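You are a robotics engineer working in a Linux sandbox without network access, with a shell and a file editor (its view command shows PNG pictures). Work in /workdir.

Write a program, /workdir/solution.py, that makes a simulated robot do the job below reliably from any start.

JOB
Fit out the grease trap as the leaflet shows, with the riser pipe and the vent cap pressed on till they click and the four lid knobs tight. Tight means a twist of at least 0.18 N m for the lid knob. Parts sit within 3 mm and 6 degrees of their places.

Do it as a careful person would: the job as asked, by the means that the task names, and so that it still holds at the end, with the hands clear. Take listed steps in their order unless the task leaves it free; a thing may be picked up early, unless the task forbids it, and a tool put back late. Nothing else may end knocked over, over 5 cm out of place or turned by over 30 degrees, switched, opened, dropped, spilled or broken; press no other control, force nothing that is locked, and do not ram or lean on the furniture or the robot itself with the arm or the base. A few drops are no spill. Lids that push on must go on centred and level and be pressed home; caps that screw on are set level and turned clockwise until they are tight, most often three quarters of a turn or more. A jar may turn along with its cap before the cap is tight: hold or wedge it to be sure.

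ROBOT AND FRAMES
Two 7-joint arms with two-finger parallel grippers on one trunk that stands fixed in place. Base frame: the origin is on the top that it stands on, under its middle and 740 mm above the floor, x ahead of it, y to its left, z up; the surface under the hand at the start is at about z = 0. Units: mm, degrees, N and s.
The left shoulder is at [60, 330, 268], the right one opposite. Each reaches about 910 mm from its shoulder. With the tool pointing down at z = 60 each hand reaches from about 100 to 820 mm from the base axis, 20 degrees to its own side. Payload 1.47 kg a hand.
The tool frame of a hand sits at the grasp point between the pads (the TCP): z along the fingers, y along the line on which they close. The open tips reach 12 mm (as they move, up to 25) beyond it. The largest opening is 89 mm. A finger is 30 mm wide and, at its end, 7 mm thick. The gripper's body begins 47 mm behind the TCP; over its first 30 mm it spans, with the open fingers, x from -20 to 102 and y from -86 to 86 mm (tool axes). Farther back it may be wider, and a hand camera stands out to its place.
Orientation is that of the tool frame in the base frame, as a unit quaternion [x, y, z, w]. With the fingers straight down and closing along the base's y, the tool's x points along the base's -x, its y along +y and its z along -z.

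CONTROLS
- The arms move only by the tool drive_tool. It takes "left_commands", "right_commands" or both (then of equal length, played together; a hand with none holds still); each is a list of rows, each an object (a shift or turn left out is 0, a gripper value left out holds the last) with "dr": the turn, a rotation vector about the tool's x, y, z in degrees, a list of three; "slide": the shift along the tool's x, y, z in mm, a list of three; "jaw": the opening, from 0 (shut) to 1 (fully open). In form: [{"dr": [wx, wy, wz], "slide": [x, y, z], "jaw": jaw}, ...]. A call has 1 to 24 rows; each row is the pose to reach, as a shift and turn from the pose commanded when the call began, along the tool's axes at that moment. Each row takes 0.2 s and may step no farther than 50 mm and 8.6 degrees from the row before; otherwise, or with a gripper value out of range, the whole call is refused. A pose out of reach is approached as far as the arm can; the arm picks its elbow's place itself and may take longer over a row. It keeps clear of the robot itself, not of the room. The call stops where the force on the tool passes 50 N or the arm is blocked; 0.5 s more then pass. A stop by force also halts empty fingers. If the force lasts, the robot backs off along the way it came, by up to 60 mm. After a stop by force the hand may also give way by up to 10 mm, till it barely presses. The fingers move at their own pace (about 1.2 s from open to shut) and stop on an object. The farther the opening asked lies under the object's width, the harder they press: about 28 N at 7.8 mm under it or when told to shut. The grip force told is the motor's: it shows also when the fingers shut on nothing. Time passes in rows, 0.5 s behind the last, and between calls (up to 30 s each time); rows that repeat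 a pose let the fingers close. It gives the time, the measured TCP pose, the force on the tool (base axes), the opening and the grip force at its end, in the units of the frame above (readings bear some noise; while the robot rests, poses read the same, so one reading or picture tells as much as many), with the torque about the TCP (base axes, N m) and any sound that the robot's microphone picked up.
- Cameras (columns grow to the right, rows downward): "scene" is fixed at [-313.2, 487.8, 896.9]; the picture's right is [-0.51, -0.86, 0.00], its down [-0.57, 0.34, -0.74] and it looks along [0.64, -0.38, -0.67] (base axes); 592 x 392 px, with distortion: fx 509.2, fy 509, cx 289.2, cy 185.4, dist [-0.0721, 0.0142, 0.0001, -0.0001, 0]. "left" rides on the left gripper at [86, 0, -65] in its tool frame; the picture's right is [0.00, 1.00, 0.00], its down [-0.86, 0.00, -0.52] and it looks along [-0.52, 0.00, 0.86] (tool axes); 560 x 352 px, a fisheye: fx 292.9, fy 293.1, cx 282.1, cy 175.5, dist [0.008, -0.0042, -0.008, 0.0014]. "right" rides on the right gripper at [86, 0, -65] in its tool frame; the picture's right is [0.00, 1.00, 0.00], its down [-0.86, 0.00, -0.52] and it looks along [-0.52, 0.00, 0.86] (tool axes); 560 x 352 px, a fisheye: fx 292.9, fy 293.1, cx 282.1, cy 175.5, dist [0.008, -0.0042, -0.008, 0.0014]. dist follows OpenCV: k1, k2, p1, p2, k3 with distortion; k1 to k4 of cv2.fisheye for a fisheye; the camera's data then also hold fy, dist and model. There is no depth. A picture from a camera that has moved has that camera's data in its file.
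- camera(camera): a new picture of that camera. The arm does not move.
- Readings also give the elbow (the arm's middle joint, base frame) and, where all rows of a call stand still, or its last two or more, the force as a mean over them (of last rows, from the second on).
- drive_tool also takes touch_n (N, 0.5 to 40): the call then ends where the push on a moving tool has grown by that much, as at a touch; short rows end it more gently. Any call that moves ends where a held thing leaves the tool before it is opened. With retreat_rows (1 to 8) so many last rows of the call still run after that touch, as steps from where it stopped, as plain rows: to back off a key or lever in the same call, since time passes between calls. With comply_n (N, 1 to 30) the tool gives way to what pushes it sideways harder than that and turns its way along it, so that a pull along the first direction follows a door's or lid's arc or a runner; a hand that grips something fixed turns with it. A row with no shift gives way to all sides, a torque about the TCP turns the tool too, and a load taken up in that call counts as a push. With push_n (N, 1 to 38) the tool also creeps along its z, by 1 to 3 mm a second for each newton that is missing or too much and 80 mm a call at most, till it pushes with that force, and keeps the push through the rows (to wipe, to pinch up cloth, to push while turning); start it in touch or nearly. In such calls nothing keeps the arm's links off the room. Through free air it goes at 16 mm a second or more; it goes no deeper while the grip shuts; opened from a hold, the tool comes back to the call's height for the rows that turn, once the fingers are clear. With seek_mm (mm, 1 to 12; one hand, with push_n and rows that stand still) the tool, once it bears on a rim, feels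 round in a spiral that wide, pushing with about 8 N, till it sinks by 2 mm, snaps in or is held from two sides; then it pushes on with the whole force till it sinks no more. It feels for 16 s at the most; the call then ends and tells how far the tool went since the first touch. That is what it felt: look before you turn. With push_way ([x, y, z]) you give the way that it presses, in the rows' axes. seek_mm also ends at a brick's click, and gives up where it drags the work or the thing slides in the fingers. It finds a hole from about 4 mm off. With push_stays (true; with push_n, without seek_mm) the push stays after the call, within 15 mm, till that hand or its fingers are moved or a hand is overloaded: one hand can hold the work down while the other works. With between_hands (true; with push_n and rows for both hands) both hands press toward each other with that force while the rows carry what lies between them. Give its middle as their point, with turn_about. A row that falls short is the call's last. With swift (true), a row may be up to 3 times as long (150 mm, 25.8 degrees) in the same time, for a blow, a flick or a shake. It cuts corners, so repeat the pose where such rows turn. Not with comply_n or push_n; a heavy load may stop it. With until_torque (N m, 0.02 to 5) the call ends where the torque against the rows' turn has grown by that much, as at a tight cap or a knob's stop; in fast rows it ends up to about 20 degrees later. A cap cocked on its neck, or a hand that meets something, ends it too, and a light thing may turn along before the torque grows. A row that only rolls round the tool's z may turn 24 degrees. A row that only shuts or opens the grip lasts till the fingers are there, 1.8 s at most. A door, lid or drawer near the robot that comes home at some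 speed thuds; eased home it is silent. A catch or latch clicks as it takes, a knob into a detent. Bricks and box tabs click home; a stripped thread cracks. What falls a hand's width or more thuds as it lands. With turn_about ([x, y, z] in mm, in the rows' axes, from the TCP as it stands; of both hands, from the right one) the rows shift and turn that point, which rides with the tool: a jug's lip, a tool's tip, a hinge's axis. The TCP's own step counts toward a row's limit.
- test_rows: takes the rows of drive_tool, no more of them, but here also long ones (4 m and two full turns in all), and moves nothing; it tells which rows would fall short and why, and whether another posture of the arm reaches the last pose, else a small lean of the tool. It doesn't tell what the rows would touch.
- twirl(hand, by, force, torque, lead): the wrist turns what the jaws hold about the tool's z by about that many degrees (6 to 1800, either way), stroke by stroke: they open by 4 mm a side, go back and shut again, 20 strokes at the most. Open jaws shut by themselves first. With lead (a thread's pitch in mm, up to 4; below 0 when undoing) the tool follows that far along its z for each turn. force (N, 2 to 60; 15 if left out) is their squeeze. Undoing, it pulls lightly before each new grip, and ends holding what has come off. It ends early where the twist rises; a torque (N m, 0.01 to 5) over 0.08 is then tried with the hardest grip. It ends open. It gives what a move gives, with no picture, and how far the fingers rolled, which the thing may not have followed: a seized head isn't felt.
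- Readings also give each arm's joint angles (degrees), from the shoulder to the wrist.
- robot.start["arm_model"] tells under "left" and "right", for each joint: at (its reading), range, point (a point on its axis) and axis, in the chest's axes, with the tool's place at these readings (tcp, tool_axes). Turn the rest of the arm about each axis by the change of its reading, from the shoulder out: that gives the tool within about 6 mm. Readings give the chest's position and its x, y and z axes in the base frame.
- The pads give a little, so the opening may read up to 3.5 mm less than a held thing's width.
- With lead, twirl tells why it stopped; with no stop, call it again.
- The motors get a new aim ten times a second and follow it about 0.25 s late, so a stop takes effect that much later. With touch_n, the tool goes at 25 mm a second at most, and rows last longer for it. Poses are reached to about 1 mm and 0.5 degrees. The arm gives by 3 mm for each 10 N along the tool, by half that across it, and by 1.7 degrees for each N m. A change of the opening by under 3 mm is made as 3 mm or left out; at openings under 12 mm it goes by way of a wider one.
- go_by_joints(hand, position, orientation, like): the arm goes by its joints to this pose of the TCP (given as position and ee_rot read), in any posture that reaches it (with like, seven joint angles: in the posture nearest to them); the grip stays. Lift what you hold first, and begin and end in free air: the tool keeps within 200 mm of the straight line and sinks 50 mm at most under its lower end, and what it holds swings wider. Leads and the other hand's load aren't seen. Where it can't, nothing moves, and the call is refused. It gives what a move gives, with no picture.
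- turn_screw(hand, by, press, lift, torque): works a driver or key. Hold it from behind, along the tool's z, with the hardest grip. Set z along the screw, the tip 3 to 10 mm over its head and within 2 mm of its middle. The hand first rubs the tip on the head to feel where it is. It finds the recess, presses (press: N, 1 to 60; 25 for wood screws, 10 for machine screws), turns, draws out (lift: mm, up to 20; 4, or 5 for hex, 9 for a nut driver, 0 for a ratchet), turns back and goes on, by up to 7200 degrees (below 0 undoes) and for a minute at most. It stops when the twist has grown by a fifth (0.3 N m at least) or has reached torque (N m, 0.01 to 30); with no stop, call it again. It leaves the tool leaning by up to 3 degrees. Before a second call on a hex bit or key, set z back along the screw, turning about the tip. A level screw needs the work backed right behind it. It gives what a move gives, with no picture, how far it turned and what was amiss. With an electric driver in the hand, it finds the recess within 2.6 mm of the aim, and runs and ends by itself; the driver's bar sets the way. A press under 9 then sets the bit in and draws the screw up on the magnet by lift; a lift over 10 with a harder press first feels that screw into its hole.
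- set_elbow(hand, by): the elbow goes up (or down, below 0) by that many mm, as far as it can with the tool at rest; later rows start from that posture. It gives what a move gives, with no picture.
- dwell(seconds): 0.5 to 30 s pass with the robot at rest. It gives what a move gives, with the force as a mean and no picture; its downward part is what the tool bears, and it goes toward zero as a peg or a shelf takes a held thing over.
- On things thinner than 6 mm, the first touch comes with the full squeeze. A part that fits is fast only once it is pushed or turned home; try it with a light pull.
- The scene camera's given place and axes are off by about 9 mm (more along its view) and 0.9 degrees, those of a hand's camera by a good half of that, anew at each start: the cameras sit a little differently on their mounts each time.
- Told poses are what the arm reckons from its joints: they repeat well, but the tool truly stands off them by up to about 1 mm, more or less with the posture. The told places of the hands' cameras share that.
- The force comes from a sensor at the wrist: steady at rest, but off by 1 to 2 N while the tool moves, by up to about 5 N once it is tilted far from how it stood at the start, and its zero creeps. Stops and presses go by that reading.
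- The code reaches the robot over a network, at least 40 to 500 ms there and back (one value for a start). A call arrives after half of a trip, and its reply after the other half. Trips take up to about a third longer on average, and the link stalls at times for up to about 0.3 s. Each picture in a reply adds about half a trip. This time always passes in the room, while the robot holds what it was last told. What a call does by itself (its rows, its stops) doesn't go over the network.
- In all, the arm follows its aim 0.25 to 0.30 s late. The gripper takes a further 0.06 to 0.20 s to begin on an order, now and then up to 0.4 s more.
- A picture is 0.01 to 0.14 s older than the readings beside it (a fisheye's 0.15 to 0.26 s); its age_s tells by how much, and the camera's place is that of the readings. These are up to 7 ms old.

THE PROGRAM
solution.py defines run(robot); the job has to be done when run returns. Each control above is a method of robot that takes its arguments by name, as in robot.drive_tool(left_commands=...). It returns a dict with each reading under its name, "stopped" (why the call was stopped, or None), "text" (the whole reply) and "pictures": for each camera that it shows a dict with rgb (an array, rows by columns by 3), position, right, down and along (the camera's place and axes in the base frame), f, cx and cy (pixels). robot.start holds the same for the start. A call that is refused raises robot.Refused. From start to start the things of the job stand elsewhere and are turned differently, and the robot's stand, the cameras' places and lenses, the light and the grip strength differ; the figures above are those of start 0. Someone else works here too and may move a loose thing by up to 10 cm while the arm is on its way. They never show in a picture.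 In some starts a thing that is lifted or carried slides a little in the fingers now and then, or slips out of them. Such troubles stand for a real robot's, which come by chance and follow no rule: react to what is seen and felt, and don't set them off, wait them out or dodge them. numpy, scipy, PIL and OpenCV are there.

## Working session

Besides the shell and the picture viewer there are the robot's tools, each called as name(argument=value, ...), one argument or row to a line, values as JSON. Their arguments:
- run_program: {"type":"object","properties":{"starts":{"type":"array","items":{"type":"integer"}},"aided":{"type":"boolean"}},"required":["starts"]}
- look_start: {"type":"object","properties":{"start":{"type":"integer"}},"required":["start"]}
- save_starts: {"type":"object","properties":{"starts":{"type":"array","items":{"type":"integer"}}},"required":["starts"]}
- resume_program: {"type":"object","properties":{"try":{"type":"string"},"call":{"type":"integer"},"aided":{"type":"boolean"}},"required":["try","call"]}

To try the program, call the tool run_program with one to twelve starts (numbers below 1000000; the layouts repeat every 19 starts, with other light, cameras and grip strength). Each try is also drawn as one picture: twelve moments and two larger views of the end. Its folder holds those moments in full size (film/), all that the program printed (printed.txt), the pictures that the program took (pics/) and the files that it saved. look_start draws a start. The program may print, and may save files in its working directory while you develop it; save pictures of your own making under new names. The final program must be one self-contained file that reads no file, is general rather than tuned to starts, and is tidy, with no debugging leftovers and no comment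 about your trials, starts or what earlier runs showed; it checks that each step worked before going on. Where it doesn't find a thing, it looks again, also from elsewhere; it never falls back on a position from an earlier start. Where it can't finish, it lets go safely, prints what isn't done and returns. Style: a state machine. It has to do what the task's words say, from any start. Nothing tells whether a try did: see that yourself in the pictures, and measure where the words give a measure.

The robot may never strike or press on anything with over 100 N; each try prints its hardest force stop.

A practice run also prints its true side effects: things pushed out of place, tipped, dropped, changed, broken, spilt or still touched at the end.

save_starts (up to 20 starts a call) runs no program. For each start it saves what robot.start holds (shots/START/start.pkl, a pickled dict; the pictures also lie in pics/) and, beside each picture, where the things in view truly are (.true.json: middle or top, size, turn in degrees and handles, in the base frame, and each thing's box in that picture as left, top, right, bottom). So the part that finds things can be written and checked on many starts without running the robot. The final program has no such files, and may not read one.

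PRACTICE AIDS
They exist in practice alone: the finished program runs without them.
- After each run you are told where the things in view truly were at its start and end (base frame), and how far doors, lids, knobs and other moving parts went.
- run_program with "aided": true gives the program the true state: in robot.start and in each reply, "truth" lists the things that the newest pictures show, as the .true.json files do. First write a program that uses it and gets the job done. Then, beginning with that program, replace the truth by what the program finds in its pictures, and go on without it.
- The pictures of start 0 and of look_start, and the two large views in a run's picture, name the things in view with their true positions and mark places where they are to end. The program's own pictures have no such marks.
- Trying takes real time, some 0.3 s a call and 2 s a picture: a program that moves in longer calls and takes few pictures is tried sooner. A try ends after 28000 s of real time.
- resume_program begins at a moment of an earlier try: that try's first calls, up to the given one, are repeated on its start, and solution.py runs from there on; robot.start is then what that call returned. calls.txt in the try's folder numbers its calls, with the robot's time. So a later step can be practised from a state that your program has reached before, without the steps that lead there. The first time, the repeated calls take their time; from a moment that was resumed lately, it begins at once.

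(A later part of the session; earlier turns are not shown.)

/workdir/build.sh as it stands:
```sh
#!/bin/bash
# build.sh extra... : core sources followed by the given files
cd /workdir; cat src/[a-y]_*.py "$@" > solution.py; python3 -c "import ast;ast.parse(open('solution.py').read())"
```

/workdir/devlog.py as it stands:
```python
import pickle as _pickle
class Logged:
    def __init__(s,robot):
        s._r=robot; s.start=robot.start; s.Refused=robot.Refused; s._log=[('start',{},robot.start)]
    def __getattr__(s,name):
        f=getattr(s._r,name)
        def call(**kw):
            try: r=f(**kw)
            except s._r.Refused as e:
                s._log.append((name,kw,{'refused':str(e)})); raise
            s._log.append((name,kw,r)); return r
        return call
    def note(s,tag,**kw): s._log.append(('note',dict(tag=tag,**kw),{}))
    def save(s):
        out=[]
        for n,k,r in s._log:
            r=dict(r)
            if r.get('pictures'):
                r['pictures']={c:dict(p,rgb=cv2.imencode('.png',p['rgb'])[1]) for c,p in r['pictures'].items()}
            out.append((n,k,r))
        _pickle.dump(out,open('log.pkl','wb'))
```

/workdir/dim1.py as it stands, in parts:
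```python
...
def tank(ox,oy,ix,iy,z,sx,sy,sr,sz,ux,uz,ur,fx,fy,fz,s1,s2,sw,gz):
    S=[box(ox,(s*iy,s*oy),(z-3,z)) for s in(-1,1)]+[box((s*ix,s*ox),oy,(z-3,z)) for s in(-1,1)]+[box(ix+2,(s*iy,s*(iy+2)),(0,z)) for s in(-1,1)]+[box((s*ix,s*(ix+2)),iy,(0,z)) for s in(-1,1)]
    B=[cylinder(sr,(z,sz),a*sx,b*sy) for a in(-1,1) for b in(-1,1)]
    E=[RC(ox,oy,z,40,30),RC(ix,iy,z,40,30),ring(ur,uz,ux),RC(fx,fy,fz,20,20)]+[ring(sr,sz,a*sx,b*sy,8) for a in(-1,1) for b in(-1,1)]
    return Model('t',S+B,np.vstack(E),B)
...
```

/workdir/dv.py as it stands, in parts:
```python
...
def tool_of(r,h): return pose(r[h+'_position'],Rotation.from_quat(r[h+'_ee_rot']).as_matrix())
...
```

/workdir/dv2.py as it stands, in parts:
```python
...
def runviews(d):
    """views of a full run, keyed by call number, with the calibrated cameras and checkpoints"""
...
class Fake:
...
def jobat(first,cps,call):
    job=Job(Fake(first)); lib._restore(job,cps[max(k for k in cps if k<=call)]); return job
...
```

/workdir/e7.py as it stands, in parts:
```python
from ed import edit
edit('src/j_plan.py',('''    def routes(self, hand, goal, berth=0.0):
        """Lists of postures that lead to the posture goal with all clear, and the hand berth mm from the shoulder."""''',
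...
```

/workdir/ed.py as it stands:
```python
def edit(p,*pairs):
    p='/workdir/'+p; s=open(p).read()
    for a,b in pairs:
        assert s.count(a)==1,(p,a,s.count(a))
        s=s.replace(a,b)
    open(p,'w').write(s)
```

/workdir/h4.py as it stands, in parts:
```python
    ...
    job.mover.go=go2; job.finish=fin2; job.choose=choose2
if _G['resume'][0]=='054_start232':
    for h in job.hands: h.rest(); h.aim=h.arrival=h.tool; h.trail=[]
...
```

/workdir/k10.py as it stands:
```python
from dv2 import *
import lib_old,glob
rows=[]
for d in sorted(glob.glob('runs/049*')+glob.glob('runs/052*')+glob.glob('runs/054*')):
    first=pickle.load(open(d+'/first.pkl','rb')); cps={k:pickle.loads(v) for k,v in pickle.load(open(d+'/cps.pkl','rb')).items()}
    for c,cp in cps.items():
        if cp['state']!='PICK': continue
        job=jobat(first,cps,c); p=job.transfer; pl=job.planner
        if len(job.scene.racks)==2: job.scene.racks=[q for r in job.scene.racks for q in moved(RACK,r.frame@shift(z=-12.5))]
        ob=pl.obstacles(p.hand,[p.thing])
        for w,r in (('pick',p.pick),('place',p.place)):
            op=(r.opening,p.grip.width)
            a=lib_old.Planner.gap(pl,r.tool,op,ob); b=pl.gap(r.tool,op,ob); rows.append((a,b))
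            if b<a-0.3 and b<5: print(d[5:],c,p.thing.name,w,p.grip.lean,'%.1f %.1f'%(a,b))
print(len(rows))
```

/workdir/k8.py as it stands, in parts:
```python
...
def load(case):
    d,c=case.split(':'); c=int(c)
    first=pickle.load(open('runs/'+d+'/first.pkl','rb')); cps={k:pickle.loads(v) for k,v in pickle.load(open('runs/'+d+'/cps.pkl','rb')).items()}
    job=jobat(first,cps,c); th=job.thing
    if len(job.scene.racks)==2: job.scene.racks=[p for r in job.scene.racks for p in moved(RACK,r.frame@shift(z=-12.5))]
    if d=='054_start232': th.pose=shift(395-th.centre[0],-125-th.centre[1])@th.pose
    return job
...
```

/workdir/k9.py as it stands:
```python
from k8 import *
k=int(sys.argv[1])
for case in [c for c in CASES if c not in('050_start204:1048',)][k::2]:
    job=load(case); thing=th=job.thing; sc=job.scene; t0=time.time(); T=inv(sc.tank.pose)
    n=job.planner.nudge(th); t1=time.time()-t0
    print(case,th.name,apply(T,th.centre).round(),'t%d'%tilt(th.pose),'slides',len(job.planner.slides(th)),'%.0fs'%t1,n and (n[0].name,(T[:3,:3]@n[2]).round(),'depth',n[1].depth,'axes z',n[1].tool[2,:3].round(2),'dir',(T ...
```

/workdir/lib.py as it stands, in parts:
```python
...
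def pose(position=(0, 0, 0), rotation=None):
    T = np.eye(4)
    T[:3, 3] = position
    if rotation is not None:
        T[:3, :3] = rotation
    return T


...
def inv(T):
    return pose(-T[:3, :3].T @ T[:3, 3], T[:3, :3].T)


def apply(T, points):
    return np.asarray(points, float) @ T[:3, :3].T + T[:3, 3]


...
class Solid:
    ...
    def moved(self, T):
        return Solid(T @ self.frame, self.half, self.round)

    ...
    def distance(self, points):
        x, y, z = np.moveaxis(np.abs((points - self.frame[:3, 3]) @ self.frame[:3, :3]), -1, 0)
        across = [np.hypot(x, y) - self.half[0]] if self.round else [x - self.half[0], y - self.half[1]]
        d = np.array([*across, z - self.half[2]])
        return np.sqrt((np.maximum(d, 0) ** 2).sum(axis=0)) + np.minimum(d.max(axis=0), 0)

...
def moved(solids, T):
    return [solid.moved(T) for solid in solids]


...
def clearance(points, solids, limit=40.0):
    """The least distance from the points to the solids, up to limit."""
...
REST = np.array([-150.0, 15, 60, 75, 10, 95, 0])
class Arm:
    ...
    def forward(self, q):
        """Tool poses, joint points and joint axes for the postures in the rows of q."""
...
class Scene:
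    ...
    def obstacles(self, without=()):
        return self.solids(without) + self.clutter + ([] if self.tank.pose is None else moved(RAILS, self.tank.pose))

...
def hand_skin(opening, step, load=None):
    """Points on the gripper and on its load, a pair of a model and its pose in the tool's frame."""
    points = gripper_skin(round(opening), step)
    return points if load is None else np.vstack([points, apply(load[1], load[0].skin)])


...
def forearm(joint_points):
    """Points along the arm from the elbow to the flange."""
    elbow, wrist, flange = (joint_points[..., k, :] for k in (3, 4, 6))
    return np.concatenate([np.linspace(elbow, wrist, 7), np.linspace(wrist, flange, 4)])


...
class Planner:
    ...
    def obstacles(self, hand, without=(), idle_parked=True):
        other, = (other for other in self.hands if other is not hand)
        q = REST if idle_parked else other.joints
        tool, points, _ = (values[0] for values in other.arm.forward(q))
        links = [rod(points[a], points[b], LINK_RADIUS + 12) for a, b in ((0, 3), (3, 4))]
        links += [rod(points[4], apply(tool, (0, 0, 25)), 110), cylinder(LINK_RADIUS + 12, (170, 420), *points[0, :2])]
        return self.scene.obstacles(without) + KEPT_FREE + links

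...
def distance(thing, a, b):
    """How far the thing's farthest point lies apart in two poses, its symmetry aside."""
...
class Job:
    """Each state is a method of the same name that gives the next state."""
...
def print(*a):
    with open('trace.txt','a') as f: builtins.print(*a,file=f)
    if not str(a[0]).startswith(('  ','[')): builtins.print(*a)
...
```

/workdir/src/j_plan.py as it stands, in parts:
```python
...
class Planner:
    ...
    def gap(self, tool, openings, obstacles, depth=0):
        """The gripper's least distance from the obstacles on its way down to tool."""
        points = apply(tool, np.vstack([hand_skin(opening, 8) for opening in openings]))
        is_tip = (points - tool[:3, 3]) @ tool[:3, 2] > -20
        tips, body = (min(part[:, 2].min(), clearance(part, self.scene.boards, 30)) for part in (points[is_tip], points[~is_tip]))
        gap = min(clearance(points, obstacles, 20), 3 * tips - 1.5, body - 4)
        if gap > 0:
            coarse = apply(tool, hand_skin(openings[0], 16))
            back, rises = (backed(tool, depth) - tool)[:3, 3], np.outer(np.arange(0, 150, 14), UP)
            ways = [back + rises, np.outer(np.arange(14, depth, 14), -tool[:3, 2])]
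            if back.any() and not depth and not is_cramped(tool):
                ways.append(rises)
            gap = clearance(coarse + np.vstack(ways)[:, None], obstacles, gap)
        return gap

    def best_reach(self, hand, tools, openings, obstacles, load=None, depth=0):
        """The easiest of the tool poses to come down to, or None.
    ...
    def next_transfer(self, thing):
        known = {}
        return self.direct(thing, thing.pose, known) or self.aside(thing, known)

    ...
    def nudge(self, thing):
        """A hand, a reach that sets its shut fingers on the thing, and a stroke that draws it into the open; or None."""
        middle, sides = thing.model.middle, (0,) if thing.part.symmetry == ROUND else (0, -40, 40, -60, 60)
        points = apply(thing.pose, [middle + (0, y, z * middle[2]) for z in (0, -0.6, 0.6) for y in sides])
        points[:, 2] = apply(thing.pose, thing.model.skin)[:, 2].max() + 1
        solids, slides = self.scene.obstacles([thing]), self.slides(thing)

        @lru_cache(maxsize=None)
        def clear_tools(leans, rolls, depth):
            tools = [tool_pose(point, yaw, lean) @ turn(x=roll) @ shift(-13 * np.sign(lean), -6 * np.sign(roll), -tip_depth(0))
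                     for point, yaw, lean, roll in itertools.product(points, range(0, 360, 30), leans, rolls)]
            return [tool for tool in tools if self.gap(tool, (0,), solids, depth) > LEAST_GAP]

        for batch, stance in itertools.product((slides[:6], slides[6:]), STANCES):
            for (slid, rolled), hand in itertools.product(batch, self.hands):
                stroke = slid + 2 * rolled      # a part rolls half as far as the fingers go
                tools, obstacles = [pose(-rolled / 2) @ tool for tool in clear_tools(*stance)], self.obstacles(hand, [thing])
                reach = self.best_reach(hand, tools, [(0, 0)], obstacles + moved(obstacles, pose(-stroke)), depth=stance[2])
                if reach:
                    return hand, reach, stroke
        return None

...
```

resume_program(
  try="050_start204",
  call=89,
  aided=true,
)

```text
start 204: the program ran to its end; ended at 201 s after 0 calls; force stops 0; side effects: none; picture: runs/057_start204/film.png
truly, at the start (base frame, mm): grease trap tank middle [335.0, -10.0, 67.0], turned -90.0 degrees; inlet baffle middle [394.0, 398.0, 59.0], turned -79.0 degrees; outlet baffle middle [404.0, 349.0, 57.0], turned -79.0 degrees; strainer basket middle [475.0, 283.0, 59.0], turned -88.0 degrees; trap lid middle [295.0, -374.0, 38.0], turned -171.0 degrees; riser pipe middle [305.0, 207.0, 27.0], turned -88.0 degrees; lid knob middle [455.0, 526.0, 10.0], turned -25.0 degrees; lid knob middle [251.0, 182.0, 18.0], turned 99.0 degrees; lid knob middle [157.0, 468.0, 10.0], turned 97.0 degrees; lid knob middle [250.0, 389.0, 18.0], turned -177.0 degrees; vent cap middle [287.0, 295.0, 18.0], turned -156.0 degrees; leaflet middle [612.0, -11.0, 133.0], turned -88.0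 degrees; trap parts board middle [352.0, 303.0, 17.0], turned -79.0 degrees
truly, at the end (base frame, mm): grease trap tank middle [335.0, -10.0, 67.0], turned -90.0 degrees; inlet baffle middle [394.0, 398.0, 59.0], turned -79.0 degrees; outlet baffle middle [404.0, 349.0, 57.0], turned -79.0 degrees; strainer basket middle [475.0, 283.0, 59.0], turned -88.0 degrees; trap lid middle [295.0, -374.0, 38.0], turned -171.0 degrees; riser pipe middle [292.0, 135.0, 20.0], turned 84.0 degrees; lid knob middle [455.0, 526.0, 10.0], turned -25.0 degrees; lid knob middle [251.0, 182.0, 18.0], turned 99.0 degrees; lid knob middle [157.0, 468.0, 10.0], turned 97.0 degrees; lid knob middle [250.0, 389.0, 18.0], turned -177.0 degrees; vent cap middle [287.0, 295.0, 18.0], turned -156.0 degrees; trap parts board middle [352.0, 303.0, 17.0], turned -79.0 degrees; leaflet middle [612.0, -11.0, 133.0], turned -88.0 degrees
truly, parts that move: tile snapper lever turns from 0 (shut) to 55 (open) degrees: -0 at the start, -0 to -0 on the way, -0 at the end; green trial tile slides from 0 (shut) to 4 (open) mm: 0 at the start, 0 to 0 on the way, 0 at the end
Traceback (most recent call last):
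  File "solution.py", line 2813, in run
    if cfg.get('hook'): exec(open('/workdir/'+cfg['hook']).read(),dict(globals(),job=job,rb=rb))
                        ~~~~^^^^^^^^^^^^^^^^^^^^^^^^^^^^^^^^^^^^^^^^^^^^^^^^^^^^^^^^^^^^^^^^^^^^
  File "<string>", line 37, in <module>
KeyError: 'resume'
Traceback (most recent call last):
  File "solution.py", line 2813, in run
    if cfg.get('hook'): exec(open('/workdir/'+cfg['hook']).read(),dict(globals(),job=job,rb=rb))
                        ~~~~^^^^^^^^^^^^^^^^^^^^^^^^^^^^^^^^^^^^^^^^^^^^^^^^^^^^^^^^^^^^^^^^^^^^
  File "<string>", line 37, in <module>
KeyError: 'resume'
```

```bash
cd /workdir && sed -i "s/if _G\['resume'\]\[0\]=='054_start232':/if _G['base']==60:/" h4.py && tail -6 h4.py
```

```text
if _G['base']==60:
    for h in job.hands: h.rest(); h.aim=h.arrival=h.tool; h.trail=[]
    job.thing.lost=True; job.state=State.LOCATE
if len(job.scene.racks)==2: job.scene.racks=[q for r in job.scene.racks for q in moved(RACK,r.frame@shift(z=-12.5))]
job.setbacks=0
setup(job,rb); job.run()
```

resume_program(
  try="053_start232",
  call=66,
  aided=true,
)

```text
start 232: the program ran to its end; ended at 581 s after 149 calls; force stops 0; side effects: none; picture: runs/058_start232/film.png
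truly, at the start (base frame, mm): grease trap tank middle [285.0, -210.0, 67.0], turned -90.0 degrees; inlet baffle middle [347.0, 195.0, 59.0], turned -78.0 degrees; outlet baffle middle [357.0, 146.0, 57.0], turned -78.0 degrees; strainer basket middle [380.0, 59.0, 59.0], turned -78.0 degrees; trap lid middle [275.0, -533.0, 38.0], turned -132.0 degrees; riser pipe middle [418.0, -74.0, 19.0], turned -4.0 degrees; lid knob middle [210.0, -37.0, 18.0], turned -16.0 degrees; lid knob middle [75.0, 228.0, 10.0], turned 94.0 degrees; lid knob middle [233.0, 279.0, 10.0], turned -134.0 degrees; lid knob middle [36.0, -116.0, 10.0], turned -44.0 degrees; vent cap middle [242.0, 93.0, 18.0], turned -84.0 degrees; leaflet middle [560.0, -213.0, 133.0], turned -90.0 degrees; trap parts board middle [305.0, 100.0, 17.0], turned -78.0 degrees; trap lid board middle [304.0, -512.0, 9.0], turned -82.0 degrees
truly, at the end (base frame, mm): grease trap tank middle [285.0, -210.0, 67.0], turned -90.0 degrees; inlet baffle middle [347.0, 195.0, 59.0], turned -78.0 degrees; outlet baffle middle [357.0, 146.0, 57.0], turned -78.0 degrees; strainer basket middle [380.0, 59.0, 59.0], turned -78.0 degrees; trap lid middle [275.0, -533.0, 38.0], turned -132.0 degrees; riser pipe middle [285.0, -300.0, 80.0], turned 86.0 degrees; lid knob middle [210.0, -37.0, 18.0], turned -16.0 degrees; lid knob middle [75.0, 228.0, 10.0], turned 94.0 degrees; lid knob middle [233.0, 279.0, 10.0], turned -134.0 degrees; lid knob middle [36.0, -116.0, 10.0], turned -44.0 degrees; vent cap middle [242.0, 93.0, 18.0], turned -84.0 degrees; orange work t-shirt middle [262.0, -818.0, 44.0], its own corners (two of the hem, then the upper outer ends) [[270.0, -912.0, 3.0], [244.0, -808.0, 2.0], [391.0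, -899.0, 12.0], [202.0, -887.0, 1.0]], the middle of its top edge [294.0, -708.0, 5.0], 12% lying open
truly, parts that move: tile snapper lever turns from 0 (shut) to 55 (open) degrees: -0 at the start, -0 to -0 on the way, -0 at the end
DONE riser [([285.0, -300.0, 80.0], 86.0, 0)] setbacks 0 plans 5
Not done: inlet baffle, outlet baffle, basket, lid, knob, knob, knob, knob, cap
```

resume_program(
  try="052_start211",
  call=95,
  aided=true,
)

```text
start 211: the program ran to its end; ended at 783 s after 195 calls; force stops 0; side effects: none; picture: runs/059_start211/film.png
truly, at the start (base frame, mm): grease trap tank middle [285.0, -210.0, 67.0], turned -90.0 degrees; inlet baffle middle [346.0, 195.0, 59.0], turned -78.0 degrees; outlet baffle middle [357.0, 146.0, 57.0], turned -78.0 degrees; strainer basket middle [380.0, 59.0, 59.0], turned -78.0 degrees; trap lid middle [262.0, -589.0, 38.0], turned -3.0 degrees; riser pipe middle [137.0, -68.0, 19.0], turned -81.0 degrees; lid knob middle [298.0, 23.0, 18.0], turned -172.0 degrees; lid knob middle [174.0, 112.0, 18.0], turned 48.0 degrees; lid knob middle [166.0, 270.0, 10.0], turned 96.0 degrees; lid knob middle [44.0, 228.0, 10.0], turned -79.0 degrees; vent cap middle [271.0, 81.0, 18.0], turned 56.0 degrees; leaflet middle [557.0, -232.0, 133.0], turned -89.0 degrees; trap parts board middle [305.0, 100.0, 17.0], turned -78.0 degrees
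truly, at the end (base frame, mm): grease trap tank middle [285.0, -210.0, 67.0], turned -90.0 degrees; inlet baffle middle [346.0, 195.0, 59.0], turned -78.0 degrees; outlet baffle middle [357.0, 146.0, 57.0], turned -78.0 degrees; strainer basket middle [377.0, 90.0, 59.0], turned -78.0 degrees; trap lid middle [262.0, -589.0, 38.0], turned -3.0 degrees; riser pipe middle [263.0, -60.0, 19.0], turned -97.0 degrees; lid knob middle [298.0, 23.0, 18.0], turned -172.0 degrees; lid knob middle [174.0, 112.0, 18.0], turned 48.0 degrees; lid knob middle [166.0, 270.0, 10.0], turned 96.0 degrees; lid knob middle [44.0, 228.0, 10.0], turned -79.0 degrees; vent cap middle [271.0, 81.0, 18.0], turned 56.0 degrees; orange work t-shirt middle [262.0, -818.0, 44.0], its own corners (two of the hem, then the upper outer ends) [[270.0, -912.0, 3.0], [244.0, -808.0, 2.0], [391.0, -899.0, 12.0], [203.0, -887.0, 1.0]], the middle of its top edge [294.0, -708.0, 5.0], 12% lying open
truly, parts that move: tile snapper lever turns from 0 (shut) to 55 (open) degrees: -0 at the start, -0 to -0 on the way, -0 at the end
Setback in PLAN: no hand can take the riser as it lies
Setback in PLAN: no hand can take the riser as it lies
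Setback in PLAN: no hand can take the riser as it lies
Setback in PLAN: no hand can take the riser as it lies
Setback in PLAN: no hand can take the riser as it lies
Setback in PLAN: no hand can take the riser as it lies
Setback in PLAN: no hand can take the riser as it lies
Setback in PLAN: no hand can take the riser as it lies
Setback in PLAN: no hand can take the riser as it lies
Setback in PLAN: no hand can take the riser as it lies
Setback in PLAN: no hand can take the riser as it lies
GAVE UP riser [([263.0, -60.0, 19.0], -97.0, 92)]
DONE riser [([263.0, -60.0, 19.0], -97.0, 92)] setbacks 11 plans 14
Not done: inlet baffle, outlet baffle, basket, lid, knob, knob, knob, knob, cap
```

resume_program(
  try="050_start204",
  call=89,
  aided=true,
)

```text
start 204: the program ran to its end; ended at 820 s after 230 calls; force stops 0; side effects: none; picture: runs/060_start204/film.png
truly, at the start (base frame, mm): grease trap tank middle [335.0, -10.0, 67.0], turned -90.0 degrees; inlet baffle middle [394.0, 398.0, 59.0], turned -79.0 degrees; outlet baffle middle [404.0, 349.0, 57.0], turned -79.0 degrees; strainer basket middle [475.0, 283.0, 59.0], turned -88.0 degrees; trap lid middle [295.0, -374.0, 38.0], turned -171.0 degrees; riser pipe middle [305.0, 207.0, 27.0], turned -88.0 degrees; lid knob middle [455.0, 526.0, 10.0], turned -25.0 degrees; lid knob middle [251.0, 182.0, 18.0], turned 99.0 degrees; lid knob middle [157.0, 468.0, 10.0], turned 97.0 degrees; lid knob middle [250.0, 389.0, 18.0], turned -177.0 degrees; vent cap middle [287.0, 295.0, 18.0], turned -156.0 degrees; leaflet middle [612.0, -11.0, 133.0], turned -88.0 degrees; trap parts board middle [352.0, 303.0, 17.0], turned -79.0 degrees
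truly, at the end (base frame, mm): grease trap tank middle [335.0, -10.0, 67.0], turned -90.0 degrees; inlet baffle middle [395.0, 400.0, 59.0], turned -79.0 degrees; outlet baffle middle [405.0, 351.0, 57.0], turned -79.0 degrees; strainer basket middle [475.0, 284.0, 59.0], turned -89.0 degrees; trap lid middle [295.0, -374.0, 38.0], turned -171.0 degrees; riser pipe middle [295.0, 134.0, 20.0], turned 88.0 degrees; lid knob middle [455.0, 526.0, 10.0], turned -25.0 degrees; lid knob middle [250.0, 185.0, 18.0], turned 98.0 degrees; lid knob middle [157.0, 468.0, 10.0], turned 97.0 degrees; lid knob middle [252.0, 392.0, 18.0], turned -177.0 degrees; vent cap middle [287.0, 298.0, 18.0], turned -156.0 degrees
truly, parts that move: tile snapper lever turns from 0 (shut) to 55 (open) degrees: -0 at the start, -0 to -0 on the way, -0 at the end; green trial tile slides from 0 (shut) to 4 (open) mm: 0 at the start, 0 to 0 on the way, 0 at the end
Setback in DRAG: the left hand was stopped on its way down: stopped in row 6 (left hand): the force on the tool changed by as much as was asked; the commanded pose now lies on the row's line, as far along as the tool got
Setback in DRAG: the left hand was stopped on its way down: stopped in row 6 (left hand): the force on the tool changed by as much as was asked; the commanded pose now lies on the row's line, as far along as the tool got
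Setback in PLAN: no hand can take the riser as it lies
Setback in PLAN: no hand can take the riser as it lies
Setback in PLAN: no hand can take the riser as it lies
Setback in PLAN: no hand can take the riser as it lies
Setback in PLAN: no hand can take the riser as it lies
Setback in PLAN: no hand can take the riser as it lies
Setback in PLAN: no hand can take the riser as it lies
Setback in PLAN: no hand can take the riser as it lies
Setback in PLAN: no hand can take the riser as it lies
GAVE UP riser [([295.0, 134.0, 20.0], 88.0, 92)]
DONE riser [([295.0, 134.0, 20.0], 88.0, 92)] setbacks 11 plans 14
Not done: inlet baffle, outlet baffle, basket, lid, knob, knob, knob, knob, cap
```

```bash
cd /workdir; for r in 058_start232 059_start211 060_start204; do echo == $r; grep -E "drag|plan |inspect|Setback|set down|gripped" runs/$r/trace.txt | sed 's/array//g' | cut -c1-170 | head -22; done
```

```text
== 058_start232
   72 inspect riser [(0.37, 0.51), (0.11, 0.22), (0.0, 0.13), (0.07, 0.11), (0.07, 0.11), ((0.12), 0.11), ((0.12), 0.1), ((0.12), 0.08), ((0.11), 0.08)] at [ 395.2 -125.4
   78 inspect riser [(0.34, 0.51), (0.11, 0.21), (0.25, 0.44)] at [ 394.7 -124.3   20.3] t93.8 err [-0.3  0.7  1.3] true t92
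   78 drag left (([395.22, -99.7 ,  69.21]), 50, ([ 18.71, -47.44,   0.  ])) 
   89 dragged left (([ 415.3, -147.1,   64.5]), ([-0.3,  1.7,  6.9]), '') 
   103 inspect riser [(0.4, 0.5), (0.12, 0.22), (0.31, 0.51), (0.07, 0.11), (0.05, 0.09), ((0.12), 0.09), ((0.12), 0.09), ((0.06), 0.04), ((0.06), 0.03)] at [ 415.6 -174.
   109 inspect riser [(0.42, 0.51), (0.07, 0.13), (0.29, 0.48)] at [ 415.3 -174.3   19.3] t90.0 err [-0.7 -0.3  0.3] true t92
   plan riser left lean 90 w 52 cost 17.0 (3.0 2.0) op 71 63 spot [530.  84.  20.] tilt 89
   117 gripped left 52.5 
   125 set down left -3.2 
   136 inspect riser [(0.41, 0.49), (0.07, 0.13), (0.05, 0.13), (0.03, 0.08), (0.29, 0.49)] at [556.2  84.8  20.5] t94.1 err [-0.8 -0.2  1.5] true t92
   plan riser left lean -75 w 37 cost 16.2 (2.4 4.3) op 56 48 spot [556.  84.   0.] tilt 0
   144 gripped left 37.3 
   151 set down left 0.3 
   162 inspect riser [(0.38, 0.55), (0.06, 0.16), (0.05, 0.11), (0.03, 0.06), (0.2, 0.54)] at [556.2  83.3  26. ] t0.0 err [-0.8  0.3 -0. ] true t0
   plan riser left lean 0 w 37 cost 3.6 (1.2 2.4) op 56 48 seat+0 [ 285. -300.   60.] tilt 0
   171 gripped left 36.3 
== 059_start211
   104 inspect riser [(0.38, 0.56), (0.09, 0.2), (0.07, 0.13), (0.34, 0.56), (0.11, 0.19), (0.13, 0.22), ((0.05), 0.23), ((0.05), 0.22), ((0.09), 0.18), ((0.09), 0.16)] a
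   104 inspect basket [(0.29, 0.5), (0.08, 0.23), (0.43, 0.65), (0.43, 0.73), (0.15, 0.22), (0.04, 0.2)] at [377.2  89.1  58.5] t0.4 err [ 0.2 -0.9 -0.5] true t0 dyaw -0.
   110 inspect riser [(0.38, 0.51), (0.12, 0.21), (0.3, 0.51)] at [264.1 -59.8  19.3] t90.0 err [1.1 0.2 0.3] true t92
   110 drag right (([241.9 , -51.2 ,  64.46]), 60, ([47.1 , 19.57,  0.  ])) 
   118 dragged right (([242. , -51.3,  63.3]), ([ 0.3, -1.1,  2.6]), "stopped in row 3 (right hand): the force on the tool changed by as much as was asked; the commanded 
   131 inspect riser [(0.37, 0.48), (0.1, 0.2), (0.0, 0.17), (0.13, 0.21), (0.11, 0.18), ((0.14), 0.17), ((0.14), 0.16), ((0.11), 0.06), ((0.07), 0.05)] at [263.7 -59.7  
   137 inspect riser [(0.37, 0.49), (0.12, 0.21), (0.29, 0.49)] at [263.8 -59.6  19.3] t90.0 err [0.8 0.4 0.3] true t92
Setback in PLAN: no hand can take the riser as it lies
   146 inspect riser [(0.42, 0.54), (0.14, 0.24), (0.32, 0.54), (0.06, 0.1), (0.07, 0.11), ((0.15), 0.15), ((0.09), 0.14), ((0.13), 0.13), ((0.09), 0.13)] at [263.5 -59.8
   152 inspect riser [(0.37, 0.49), (0.12, 0.21), (0.29, 0.49)] at [264.  -59.7  19.3] t90.0 err [1.  0.3 0.3] true t92
Setback in PLAN: no hand can take the riser as it lies
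   161 inspect riser [(0.41, 0.54), (0.15, 0.25), (0.31, 0.54), (0.08, 0.13), (0.07, 0.12), ((0.15), 0.15), ((0.12), 0.12), ((0.08), 0.11), ((0.08), 0.11)] at [263.5 -59.
   167 inspect riser [(0.37, 0.49), (0.1, 0.18), (0.29, 0.49)] at [264.  -59.8  19.3] t90.0 err [1.  0.2 0.3] true t92
Setback in PLAN: no hand can take the riser as it lies
   176 inspect riser [(0.42, 0.55), (0.13, 0.23), (0.32, 0.55), (0.08, 0.14), (0.07, 0.11), ((0.14), 0.13), ((0.09), 0.12), ((0.08), 0.11), ((0.11), 0.1)] at [263.6 -59.7
   182 inspect riser [(0.36, 0.49), (0.12, 0.2), (0.29, 0.48)] at [263.8 -59.6  19.3] t90.0 err [0.8 0.4 0.3] true t92
Setback in PLAN: no hand can take the riser as it lies
   191 inspect riser [(0.42, 0.55), (0.14, 0.24), (0.32, 0.55), (0.07, 0.11), (0.06, 0.11), ((0.15), 0.14), ((0.09), 0.13), ((0.09), 0.13), ((0.09), 0.13)] at [263.5 -59.
   197 inspect riser [(0.36, 0.48), (0.11, 0.19), (0.29, 0.48)] at [263.6 -59.7  19.3] t90.0 err [0.6 0.3 0.3] true t92
Setback in PLAN: no hand can take the riser as it lies
   206 inspect riser [(0.41, 0.53), (0.14, 0.24), (0.31, 0.53), (0.09, 0.14), (0.07, 0.11), ((0.15), 0.14), ((0.08), 0.13), ((0.08), 0.12), ((0.12), 0.12)] at [263.5 -59.
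   212 inspect riser [(0.35, 0.48), (0.11, 0.2), (0.28, 0.48)] at [263.8 -59.8  19.3] t90.0 err [0.8 0.2 0.3] true t92
== 060_start204
   98 inspect riser [(0.37, 0.51), (0.11, 0.22), (0.3, 0.51), (0.05, 0.08), (0.06, 0.1), ((0.05), 0.2), ((0.04), 0.17), ((0.15), 0.15), ((0.15), 0.15)] at [292.5 134.7  1
   104 inspect riser [(0.37, 0.43), (0.08, 0.13), (0.25, 0.43)] at [292.9 134.8  19.3] t90.0 err [ 0.9 -0.2 -0.7] true t92
   104 drag left (([292.88, 149.59,  63.53]), 60, ([-44.96,   1.78,   0.  ])) 
Setback in DRAG: the left hand was stopped on its way down: stopped in row 6 (left hand): the force on the tool changed by as much as was asked; the commanded pose now li
   118 inspect tank [(0.59, 0.66), (0.43, 0.72)] at [335.4 -10.   67. ] t0.0 err [0.4 0.  0. ] true t0 dyaw 179.9
   128 inspect riser [(0.36, 0.54), (0.07, 0.15), (0.32, 0.54), (0.03, 0.05), (0.07, 0.11), ((0.11), 0.28), ((0.11), 0.26), ((0.17), 0.19), ((0.15), 0.15)] at [292.4 135.
   139 inspect riser [(0.35, 0.41), (0.07, 0.11), (0.24, 0.41)] at [292.6 135.   19.3] t90.0 err [ 0.6 -0.  -0.7] true t92
   139 drag left (([276.98, 150.38,  63.53]), 60, ([19.98, -0.86,  0.  ])) 
Setback in DRAG: the left hand was stopped on its way down: stopped in row 6 (left hand): the force on the tool changed by as much as was asked; the commanded pose now li
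   153 inspect tank [(0.57, 0.64), (0.42, 0.7)] at [335.3  -9.8  67. ] t0.0 err [0.3 0.2 0. ] true t0 dyaw 180.0
   163 inspect riser [(0.36, 0.54), (0.08, 0.18), (0.32, 0.54), (0.03, 0.05), (0.07, 0.11), ((0.06), 0.51), ((0.05), 0.47), ((0.15), 0.16), ((0.15), 0.15)] at [292.6 134.
   169 inspect riser [(0.41, 0.5), (0.08, 0.14), (0.3, 0.5)] at [292.6 134.7  19.3] t90.0 err [ 0.6 -0.3 -0.7] true t92
   169 drag left (([274.07, 142.53,  65.07]), 50, ([ 1.11, 23.97,  0.  ])) 
   176 dragged left (([277.7, 165.5,  61.9]), ([ 1.1, -4.5,  9.5]), '') 
   190 inspect riser [(0.43, 0.58), (0.09, 0.14), (0.07, 0.22), (0.04, 0.07), (0.07, 0.11), ((0.16), 0.23), ((0.16), 0.23), ((0.09), 0.18), ((0.09), 0.17)] at [294.9 134.
   196 inspect riser [(0.41, 0.54), (0.1, 0.15), (0.32, 0.54)] at [295.1 134.4  20.1] t93.4 err [0.1 0.4 0.1] true t92
Setback in PLAN: no hand can take the riser as it lies
   205 inspect riser [(0.36, 0.52), (0.1, 0.21), (0.32, 0.53), (0.04, 0.06), (0.07, 0.12), ((0.04), 0.17), ((0.04), 0.14), ((0.04), 0.14), ((0.0), -0.15)] at [294.5 134.2
   211 inspect riser [(0.33, 0.44), (0.16, 0.25), (0.31, 0.53)] at [295.  133.9  19.3] t90.0 err [-0.  -0.1 -0.7] true t92
Setback in PLAN: no hand can take the riser as it lies
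   220 inspect riser [(0.38, 0.49), (0.07, 0.14), (0.32, 0.54), (0.04, 0.06), (0.12, 0.21), ((0.12), 0.18), ((0.09), 0.15), ((0.13), 0.12), ((0.13), 0.11)] at [294.7 133.
   226 inspect riser [(0.41, 0.53), (0.1, 0.15), (0.31, 0.53)] at [295.  134.5  20.3] t93.4 err [0.  0.5 0.3] true t92
```

```bash
cd /workdir && cat > k11.py <<'E'
from dv2 import *
for d in ('060_start204','050_start199'):
    V,cps,R,first=runviews('runs/'+d)
    for c,(n,k,r) in R.items():
        if n=='drive_tool' and 'row 6' in str(r.get('stopped')) and k.get('touch_n')==6:
            job=jobat(first,cps,c); sc=job.scene; T=tool_of(r,'left')
            print(d,c,len(k['left_commands']),T[:3,3].round(1),'force',r['left_ft_force'],'moment',r['left_moment'],'before',R[c-1][2]['left_ft_force'],'after',R[c+1][2].get('left_ft_force'),'q',np.round(r['left_joint angles']),'q0',np.round(R[c-1][2]['left_joint angles']))
            pts=apply(T,hand_skin(0,5)); loc=hand_skin(0,5)
            ds=sorted([(round(float(s.distance(pts).min()),1),t.name,loc[s.distance(pts).argmin()].round().tolist()) for t in sc.things if t.pose is not None for s in t.solids])[:3]
            print('   ',ds, 'tank frame',apply(inv(sc.tank.pose),T[:3,3]).round())
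            links=forearm(job.hands[0].arm.forward(np.array(r['left_joint angles']))[1])
            print('   links',clearance(links,sc.obstacles(),200),links[...,2].min())
E
python3 k11.py | cut -c1-400
```

```text
060_start204 111 7 [293.6 150.1 123.5] force [-0.4, 1.8, -1.7] moment [-0.4, -0.04, 0.08] before [0.0, 0.4, -2.0] after [-0.2, 0.3, -2.4] q [   1.  -19.   -2.  169.   74.   64. -147.] q0 [  -2.  -39.   -1.  168.   63.   73. -126.]
    [(0.3, 'tank', [7.0, 8.0, 25.0]), (8.6, 'tank', [11.0, 8.0, 25.0]), (14.5, 'tank', [-16.0, -14.0, 11.0])] tank frame [-160.  -42.  124.]
   links 86.67152910984855 198.56181477019385
060_start204 146 7 [276.8 151.9 120.3] force [-0.1, 1.2, -0.5] moment [-0.27, -0.01, 0.05] before [0.1, 0.5, -2.5] after [0.2, 0.3, -2.2] q [  -3.  -22.    2.  172.   74.   65. -148.] q0 [  -6.  -44.    1.  171.   63.   77. -125.]
    [(0.0, 'tank', [11.0, 8.0, 25.0]), (5.8, 'tank', [11.0, 8.0, 25.0]), (8.5, 'tank', [16.0, 8.0, 25.0])] tank frame [-162.  -59.  120.]
   links 73.2655611776242 195.11634760416655
050_start199 482 8 [373.8  -1.2 125.9] force [0.7, -0.4, 0.5] moment [0.09, 0.04, -0.1] before [0.7, -0.2, 0.4] after [0.6, -0.3, 0.2] q [  28.    3.    1.  147.   98.   50. -144.] q0 [  28.  -11.    1.  147.   87.   49. -126.]
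    [(-0.5, 'closed tank', [7.0, 8.0, 25.0]), (1.5, 'closed tank', [7.0, -8.0, 25.0]), (9.0, 'closed tank', [11.0, 8.0, 25.0])] tank frame [-159.   38.  126.]
   links 168.41652370452113 200.98133744681567
```

```bash
cd /workdir && cat > e10.py <<'E'
from ed import edit
edit('src/j_plan.py',("np.arange(0, 150, 14)","np.arange(0, 145, 7)"),
("""                reach = self.best_reach(hand, tools, [(0, 0)], obstacles + moved(obstacles, pose(-stroke)), depth=stance[2])
""","""                passed = [solid.moved(pose(-share * stroke)) for solid in obstacles for share in (0, 0.5, 1)]
                reach = self.best_reach(hand, tools, [(0, 0)], passed, depth=stance[2])
"""))
E
PYTHONPATH=. python3 e10.py; sh mklib.sh; export OMP_NUM_THREADS=1; (python3 k10.py > s3.txt 2>&1 &); cat > k12.py <<'E'
import sys
if sys.argv[1]=='old':
    import lib_old; sys.modules['lib']=lib_old
from k8 import *
t0=time.process_time()
d='runs/054_start232'; first=pickle.load(open(d+'/first.pkl','rb')); cps={k:pickle.loads(v) for k,v in pickle.load(open(d+'/cps.pkl','rb')).items()}
for c,cp in cps.items():
    if cp['state']=='PICK':
        job=jobat(first,cps,c); p=job.planner.next_transfer(job.thing); print(p and round(p.cost,1),end=' ')
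print(sys.argv[1],'%.0fs'%(time.process_time()-t0))
E
python3 k12.py old; python3 k12.py new; cat s3.txt; (python3 k9.py 0 > s1.txt 2>&1 &) ; python3 k9.py 1 > s2.txt 2>&1; while pgrep -f k9.py >/dev/null; do sleep 2; done; cat s1.txt s2.txt | sort | sed 's/array//g' | cut -c1-200
```

```text
20.1 None None 15.7 10.8 4.1 2.5 2.4 10.6 3.1 4.9 10.1 7.2 3.7 7.0 7.1 5.9 old 39s
20.6 None None 15.7 10.8 4.1 2.5 2.4 10.6 3.1 4.9 10.1 7.2 3.7 7.0 7.1 5.9 new 42s
049_start194 60 riser pick -105 4.5 3.9
052_start225 238 outlet baffle pick -120 3.6 1.4
052_start227 248 inlet baffle pick -82 3.9 -1.2
054_start232 60 riser pick -105 4.1 3.6
644
047_start162:486 knob [-37. -98.  14.] t79 slides 7 2s ('right', ([ 44., -26.,   0.]), 'depth', 40, 'axes z', ([ 0.71,  0.  , -0.71]), 'dir', ([-0.4,  0.6, -0.7]), 'cost 6.7')
047_start163:360 cap [-72.  93.  10.] t180 slides 22 8s None
047_start166:224 knob [ 11. -81.  47.] t113 slides 22 6s None
047_start167:405 knob [ 30. -79.  16.] t112 slides 22 3s ('right', ([  0., -45.,   0.]), 'depth', 40, 'axes z', ([-0.42,  0.78, -0.45]), 'dir', ([ 0.2,  0.9, -0.5]), 'cost 17.3')
047_start167:486 cap [ 51. 132.  10.] t180 slides 20 11s ('left', ([-45.,  -0.,   0.]), 'depth', 0, 'axes z', ([ 0.42,  0.  , -0.91]), 'dir', ([ 0.2, -0.4, -0.9]), 'cost 5.5')
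048_start173:194 outlet baffle [-32. 122.   4.] t87 slides 0 1s None
048_start174:231 outlet baffle [-43. 137.   4.] t88 slides 0 2s None
048_start178:348 outlet baffle [ 9.  0. 15.] t87 slides 17 2s ('left', ([-6., -6.,  0.]), 'depth', 0, 'axes z', ([-0.,  0., -1.]), 'dir', ([ 0.,  0., -1.]), 'cost 2.1')
048_start182:133 outlet baffle [-135.  123.   42.] t128 slides 0 1s None
050_start199:516 knob [-139.   36.   14.] t95 slides 5 2s ('left', ([-36.,  36.,   0.]), 'depth', 40, 'axes z', ([ 0.71,  0.5 , -0.5 ]), 'dir', ([ 0.9,  0.1, -0.5]), 'cost 8.3')
050_start201:378 outlet baffle [13. 16. 58.] t88 slides 6 2s ('left', ([-0., 22.,  0.]), 'depth', 0, 'axes z', ([-0.,  0., -1.]), 'dir', ([ 0.,  0., -1.]), 'cost 1.6')
050_start204:104 riser [-145.  -43.   19.] t89 slides 8 3s ('left', ([ -2., -45.,   0.]), 'depth', 40, 'axes z', ([-0.42,  0.64, -0.64]), 'dir', ([ 0.7, -0.3, -0.6]), 'cost 8.8')
050_start204:341 outlet baffle [ 60. -45.  79.] t110 slides 5 1s ('left', ([-42.,  17.,   0.]), 'depth', 0, 'axes z', ([-0.42,  0.  , -0.91]), 'dir', ([ 0.4,  0.2, -0.9]), 'cost 3.4')
052_start209:812 outlet baffle [10. -0. 32.] t90 slides 11 1s ('left', ([-22.,   0.,   0.]), 'depth', 0, 'axes z', ([-0.,  0., -1.]), 'dir', ([ 0., -0., -1.]), 'cost 1.7')
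052_start211:110 riser [-150.  -22.   19.] t89 slides 2 2s ('right', ([ 2., 20.,  0.]), 'depth', 40, 'axes z', ([ 0.42, -0.78, -0.45]), 'dir', ([ 0.9,  0.3, -0.5]), 'cost 9.7')
052_start211:470 outlet baffle [ 9.  0. 17.] t89 slides 16 2s ('left', ([-6.,  6.,  0.]), 'depth', 0, 'axes z', ([-0.,  0., -1.]), 'dir', ([ 0.,  0., -1.]), 'cost 2.3')
052_start217:104 riser [-145.    1.   20.] t94 slides 2 3s None
052_start220:280 outlet baffle [-20. 127.   4.] t87 slides 16 6s ('left', ([-16.,  16.,   0.]), 'depth', 75, 'axes z', ([ 0.71, -0.3 , -0.64]), 'dir', ([ 0.7, -0.3, -0.6]), 'cost 8.5')
052_start222:1018 outlet baffle [ 28. -10.  45.] t90 slides 11 2s ('left', ([  2., -22.,   0.]), 'depth', 0, 'axes z', ([-0.,  0., -1.]), 'dir', ([-0.,  0., -1.]), 'cost 2.6')
052_start222:1487 cap [-58. -94.   9.] t180 slides 24 8s ('left', ([  4., -45.,   0.]), 'depth', 40, 'axes z', ([ 0.71,  0.5 , -0.5 ]), 'dir', ([-0.2,  0.9, -0.5]), 'cost 8.2')
052_start223:302 outlet baffle [ -1. 126.   4.] t87 slides 0 1s None
052_start226:999 outlet baffle [22. 11. 44.] t90 slides 2 2s ('left', ([5., 7., 0.]), 'depth', 0, 'axes z', ([ 0.42,  0.  , -0.91]), 'dir', ([-0.1,  0.4, -0.9]), 'cost 1.9')
054_start232:60 riser [-85. 110.  19.] t89 slides 8 4s ('left', ([47., 20.,  0.]), 'depth', 40, 'axes z', ([ 0.71, -0.3 , -0.64]), 'dir', ([ 0.7, -0.3, -0.6]), 'cost 8.9')
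```

```bash
cd /workdir && ./build.sh devlog.py devrun.py && grep -c "145, 7" solution.py
```

```text
1
```

resume_program(
  try="050_start204",
  call=89,
  aided=true,
)

```text
start 204: the program ran to its end; ended at 577 s after 170 calls; force stops 0; side effects: none; picture: runs/061_start204/film.png
truly, at the start (base frame, mm): grease trap tank middle [335.0, -10.0, 67.0], turned -90.0 degrees; inlet baffle middle [394.0, 398.0, 59.0], turned -79.0 degrees; outlet baffle middle [404.0, 349.0, 57.0], turned -79.0 degrees; strainer basket middle [475.0, 283.0, 59.0], turned -88.0 degrees; trap lid middle [295.0, -374.0, 38.0], turned -171.0 degrees; riser pipe middle [305.0, 207.0, 27.0], turned -88.0 degrees; lid knob middle [455.0, 526.0, 10.0], turned -25.0 degrees; lid knob middle [251.0, 182.0, 18.0], turned 99.0 degrees; lid knob middle [157.0, 468.0, 10.0], turned 97.0 degrees; lid knob middle [250.0, 389.0, 18.0], turned -177.0 degrees; vent cap middle [287.0, 295.0, 18.0], turned -156.0 degrees; leaflet middle [612.0, -11.0, 133.0], turned -88.0 degrees; trap parts board middle [352.0, 303.0, 17.0], turned -79.0 degrees
truly, at the end (base frame, mm): grease trap tank middle [335.0, -10.0, 67.0], turned -90.0 degrees; inlet baffle middle [394.0, 399.0, 59.0], turned -79.0 degrees; outlet baffle middle [404.0, 350.0, 57.0], turned -79.0 degrees; strainer basket middle [475.0, 283.0, 59.0], turned -88.0 degrees; trap lid middle [295.0, -374.0, 38.0], turned -171.0 degrees; riser pipe middle [335.0, -100.0, 80.0], turned -58.0 degrees; lid knob middle [455.0, 526.0, 10.0], turned -25.0 degrees; lid knob middle [251.0, 182.0, 18.0], turned 99.0 degrees; lid knob middle [157.0, 468.0, 10.0], turned 97.0 degrees; lid knob middle [251.0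, 389.0, 18.0], turned -177.0 degrees; vent cap middle [287.0, 295.0, 18.0], turned -156.0 degrees
truly, parts that move: tile snapper lever turns from 0 (shut) to 55 (open) degrees: -0 at the start, -0 to -0 on the way, -0 at the end; green trial tile slides from 0 (shut) to 4 (open) mm: 0 at the start, 0 to 0 on the way, 0 at the end; cream trial tile slides from 0 (shut) to 4 (open) mm: 0 at the start, 0 to 0 on the way, 0 at the end
DONE riser [([335.0, -100.0, 80.0], -58.0, 0)] setbacks 0 plans 7
Not done: inlet baffle, outlet baffle, basket, lid, knob, knob, knob, knob, cap
```

resume_program(
  try="052_start211",
  call=95,
  aided=true,
)

```text
start 211: the program ran to its end; ended at 893 s after 226 calls; force stops 0; side effects: none; picture: runs/062_start211/film.png
truly, at the start (base frame, mm): grease trap tank middle [285.0, -210.0, 67.0], turned -90.0 degrees; inlet baffle middle [346.0, 195.0, 59.0], turned -78.0 degrees; outlet baffle middle [357.0, 146.0, 57.0], turned -78.0 degrees; strainer basket middle [380.0, 59.0, 59.0], turned -78.0 degrees; trap lid middle [262.0, -589.0, 38.0], turned -3.0 degrees; riser pipe middle [137.0, -68.0, 19.0], turned -81.0 degrees; lid knob middle [298.0, 23.0, 18.0], turned -172.0 degrees; lid knob middle [174.0, 112.0, 18.0], turned 48.0 degrees; lid knob middle [166.0, 270.0, 10.0], turned 96.0 degrees; lid knob middle [44.0, 228.0, 10.0], turned -79.0 degrees; vent cap middle [271.0, 81.0, 18.0], turned 56.0 degrees; leaflet middle [557.0, -232.0, 133.0], turned -89.0 degrees; trap parts board middle [305.0, 100.0, 17.0], turned -78.0 degrees
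truly, at the end (base frame, mm): grease trap tank middle [285.0, -210.0, 67.0], turned -90.0 degrees; inlet baffle middle [346.0, 196.0, 59.0], turned -78.0 degrees; outlet baffle middle [357.0, 147.0, 57.0], turned -78.0 degrees; strainer basket middle [377.0, 90.0, 59.0], turned -78.0 degrees; trap lid middle [262.0, -589.0, 38.0], turned -3.0 degrees; riser pipe middle [273.0, -66.0, 20.0], turned -93.0 degrees; lid knob middle [298.0, 24.0, 18.0], turned -172.0 degrees; lid knob middle [174.0, 112.0, 18.0], turned 48.0 degrees; lid knob middle [166.0, 270.0, 10.0], turned 96.0 degrees; lid knob middle [44.0, 228.0, 10.0], turned -79.0 degrees; vent cap middle [270.0, 82.0, 18.0], turned 56.0 degrees; orange work t-shirt middle [262.0, -818.0, 44.0], its own corners (two of the hem, then the upper outer ends) [[270.0, -912.0, 3.0], [244.0, -808.0, 2.0], [391.0, -899.0, 12.0], [203.0, -887.0, 1.0]], the middle of its top edge [294.0, -708.0, 5.0], 12% lying open
truly, parts that move: tile snapper lever turns from 0 (shut) to 55 (open) degrees: -0 at the start, -0 to -0 on the way, -0 at the end
Setback in PLAN: no hand can take the riser as it lies
Setback in PLAN: no hand can take the riser as it lies
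Setback in PLAN: no hand can take the riser as it lies
Setback in PLAN: no hand can take the riser as it lies
Setback in PLAN: no hand can take the riser as it lies
Setback in PLAN: no hand can take the riser as it lies
Setback in PLAN: no hand can take the riser as it lies
Setback in PLAN: no hand can take the riser as it lies
Setback in PLAN: no hand can take the riser as it lies
Setback in PLAN: no hand can take the riser as it lies
Setback in PLAN: no hand can take the riser as it lies
GAVE UP riser [([273.0, -66.0, 20.0], -93.0, 92)]
DONE riser [([273.0, -66.0, 20.0], -93.0, 92)] setbacks 11 plans 15
Not done: inlet baffle, outlet baffle, basket, lid, knob, knob, knob, knob, cap
```

```bash
cd /workdir && grep -E "drag" runs/062_start211/trace.txt | sed 's/array//g' | cut -c1-150; cat > k13.py <<'E'
from dv2 import *
import json,glob
first=pickle.load(open('runs/054_start232/first.pkl','rb')); job=Job(Fake(first))
for d in sorted(glob.glob('runs/053*')+glob.glob('runs/049*')):
    j=json.load(open(d+'/pics/000_scene.json')); p=np.array(j['position'] if 'position' in j else j['pos'])
    out=[]
    for h in job.hands:
        P=h.arm.forward(REST)[1][0]; pts=np.vstack([np.linspace(a,b,10) for a,b in zip(P,P[1:])])
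        out.append(round(np.linalg.norm(pts-p,axis=1).min()))
    print(d[5:],int(d[-3:])%19,p.round(),out)
print(job.hands[0].arm.forward(REST)[1][0].round())
E
python3 k13.py
```

```text
   110 drag left (([248.53, -43.14,  65.67]), 60, ([-19.88,   2.18,   0.  ])) 
   117 dragged left (([229.1, -42.1,  65.9]), ([ 0.4, -1.9,  8.1]), '') 
   138 drag right (([245.5 , -44.42,  64.29]), 63, ([45.67, 22.69, -0.  ])) 
   148 dragged right (([291.4, -19.2,  59.5]), ([-0.5,  1.2,  9.7]), '') 
049_start184 13 [  -3.  165. 1169.] [651, 816]
049_start185 14 [-503. 1097.  724.] [584, 1557]
049_start186 15 [ -72.  -52. 1183.] [761, 709]
049_start187 16 [ -930. -1404.   614.] [2000, 1094]
049_start188 17 [-175.  -16. 1176.] [753, 737]
049_start189 18 [-94. -24. 777.] [461, 421]
049_start190 0 [-37. 928. 407.] [199, 1269]
049_start191 1 [-494.  919.  594.] [492, 1377]
049_start192 2 [-114.  -62. 1129.] [729, 663]
049_start193 3 [-24. 776. 472.] [120, 1125]
049_start194 4 [ -83. -184. 1133.] [806, 615]
049_start195 5 [ -650. -1152.   702.] [1658, 733]
053_start228 0 [ -5. 875. 603.] [53, 1239]
053_start229 1 [  59. 1219.  483.] [405, 1564]
053_start230 2 [-207. -224. 1104.] [835, 606]
053_start231 3 [-67. 757. 478.] [139, 1111]
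053_start232 4 [ -68. -136. 1136.] [774, 632]
053_start233 5 [ -700. -1123.   678.] [1650, 761]
053_start234 6 [-287. 1189.  453.] [477, 1568]
053_start235 7 [ -80. -218. 1140.] [834, 613]
053_start236 8 [-120.  -31. 1129.] [712, 679]
053_start237 9 [   44. -1021.   493.] [1369, 214]
053_start238 10 [-234.  482.  922.] [396, 955]
053_start239 11 [-214.  269. 1019.] [522, 817]
[[ 60. 330. 268.]
 [ 60. 330. 268.]
 [ -6. 368. 551.]
 [ -5. 420. 544.]
 [-37. 749. 662.]
 [-37. 749. 662.]
 [  0. 830. 576.]]
```

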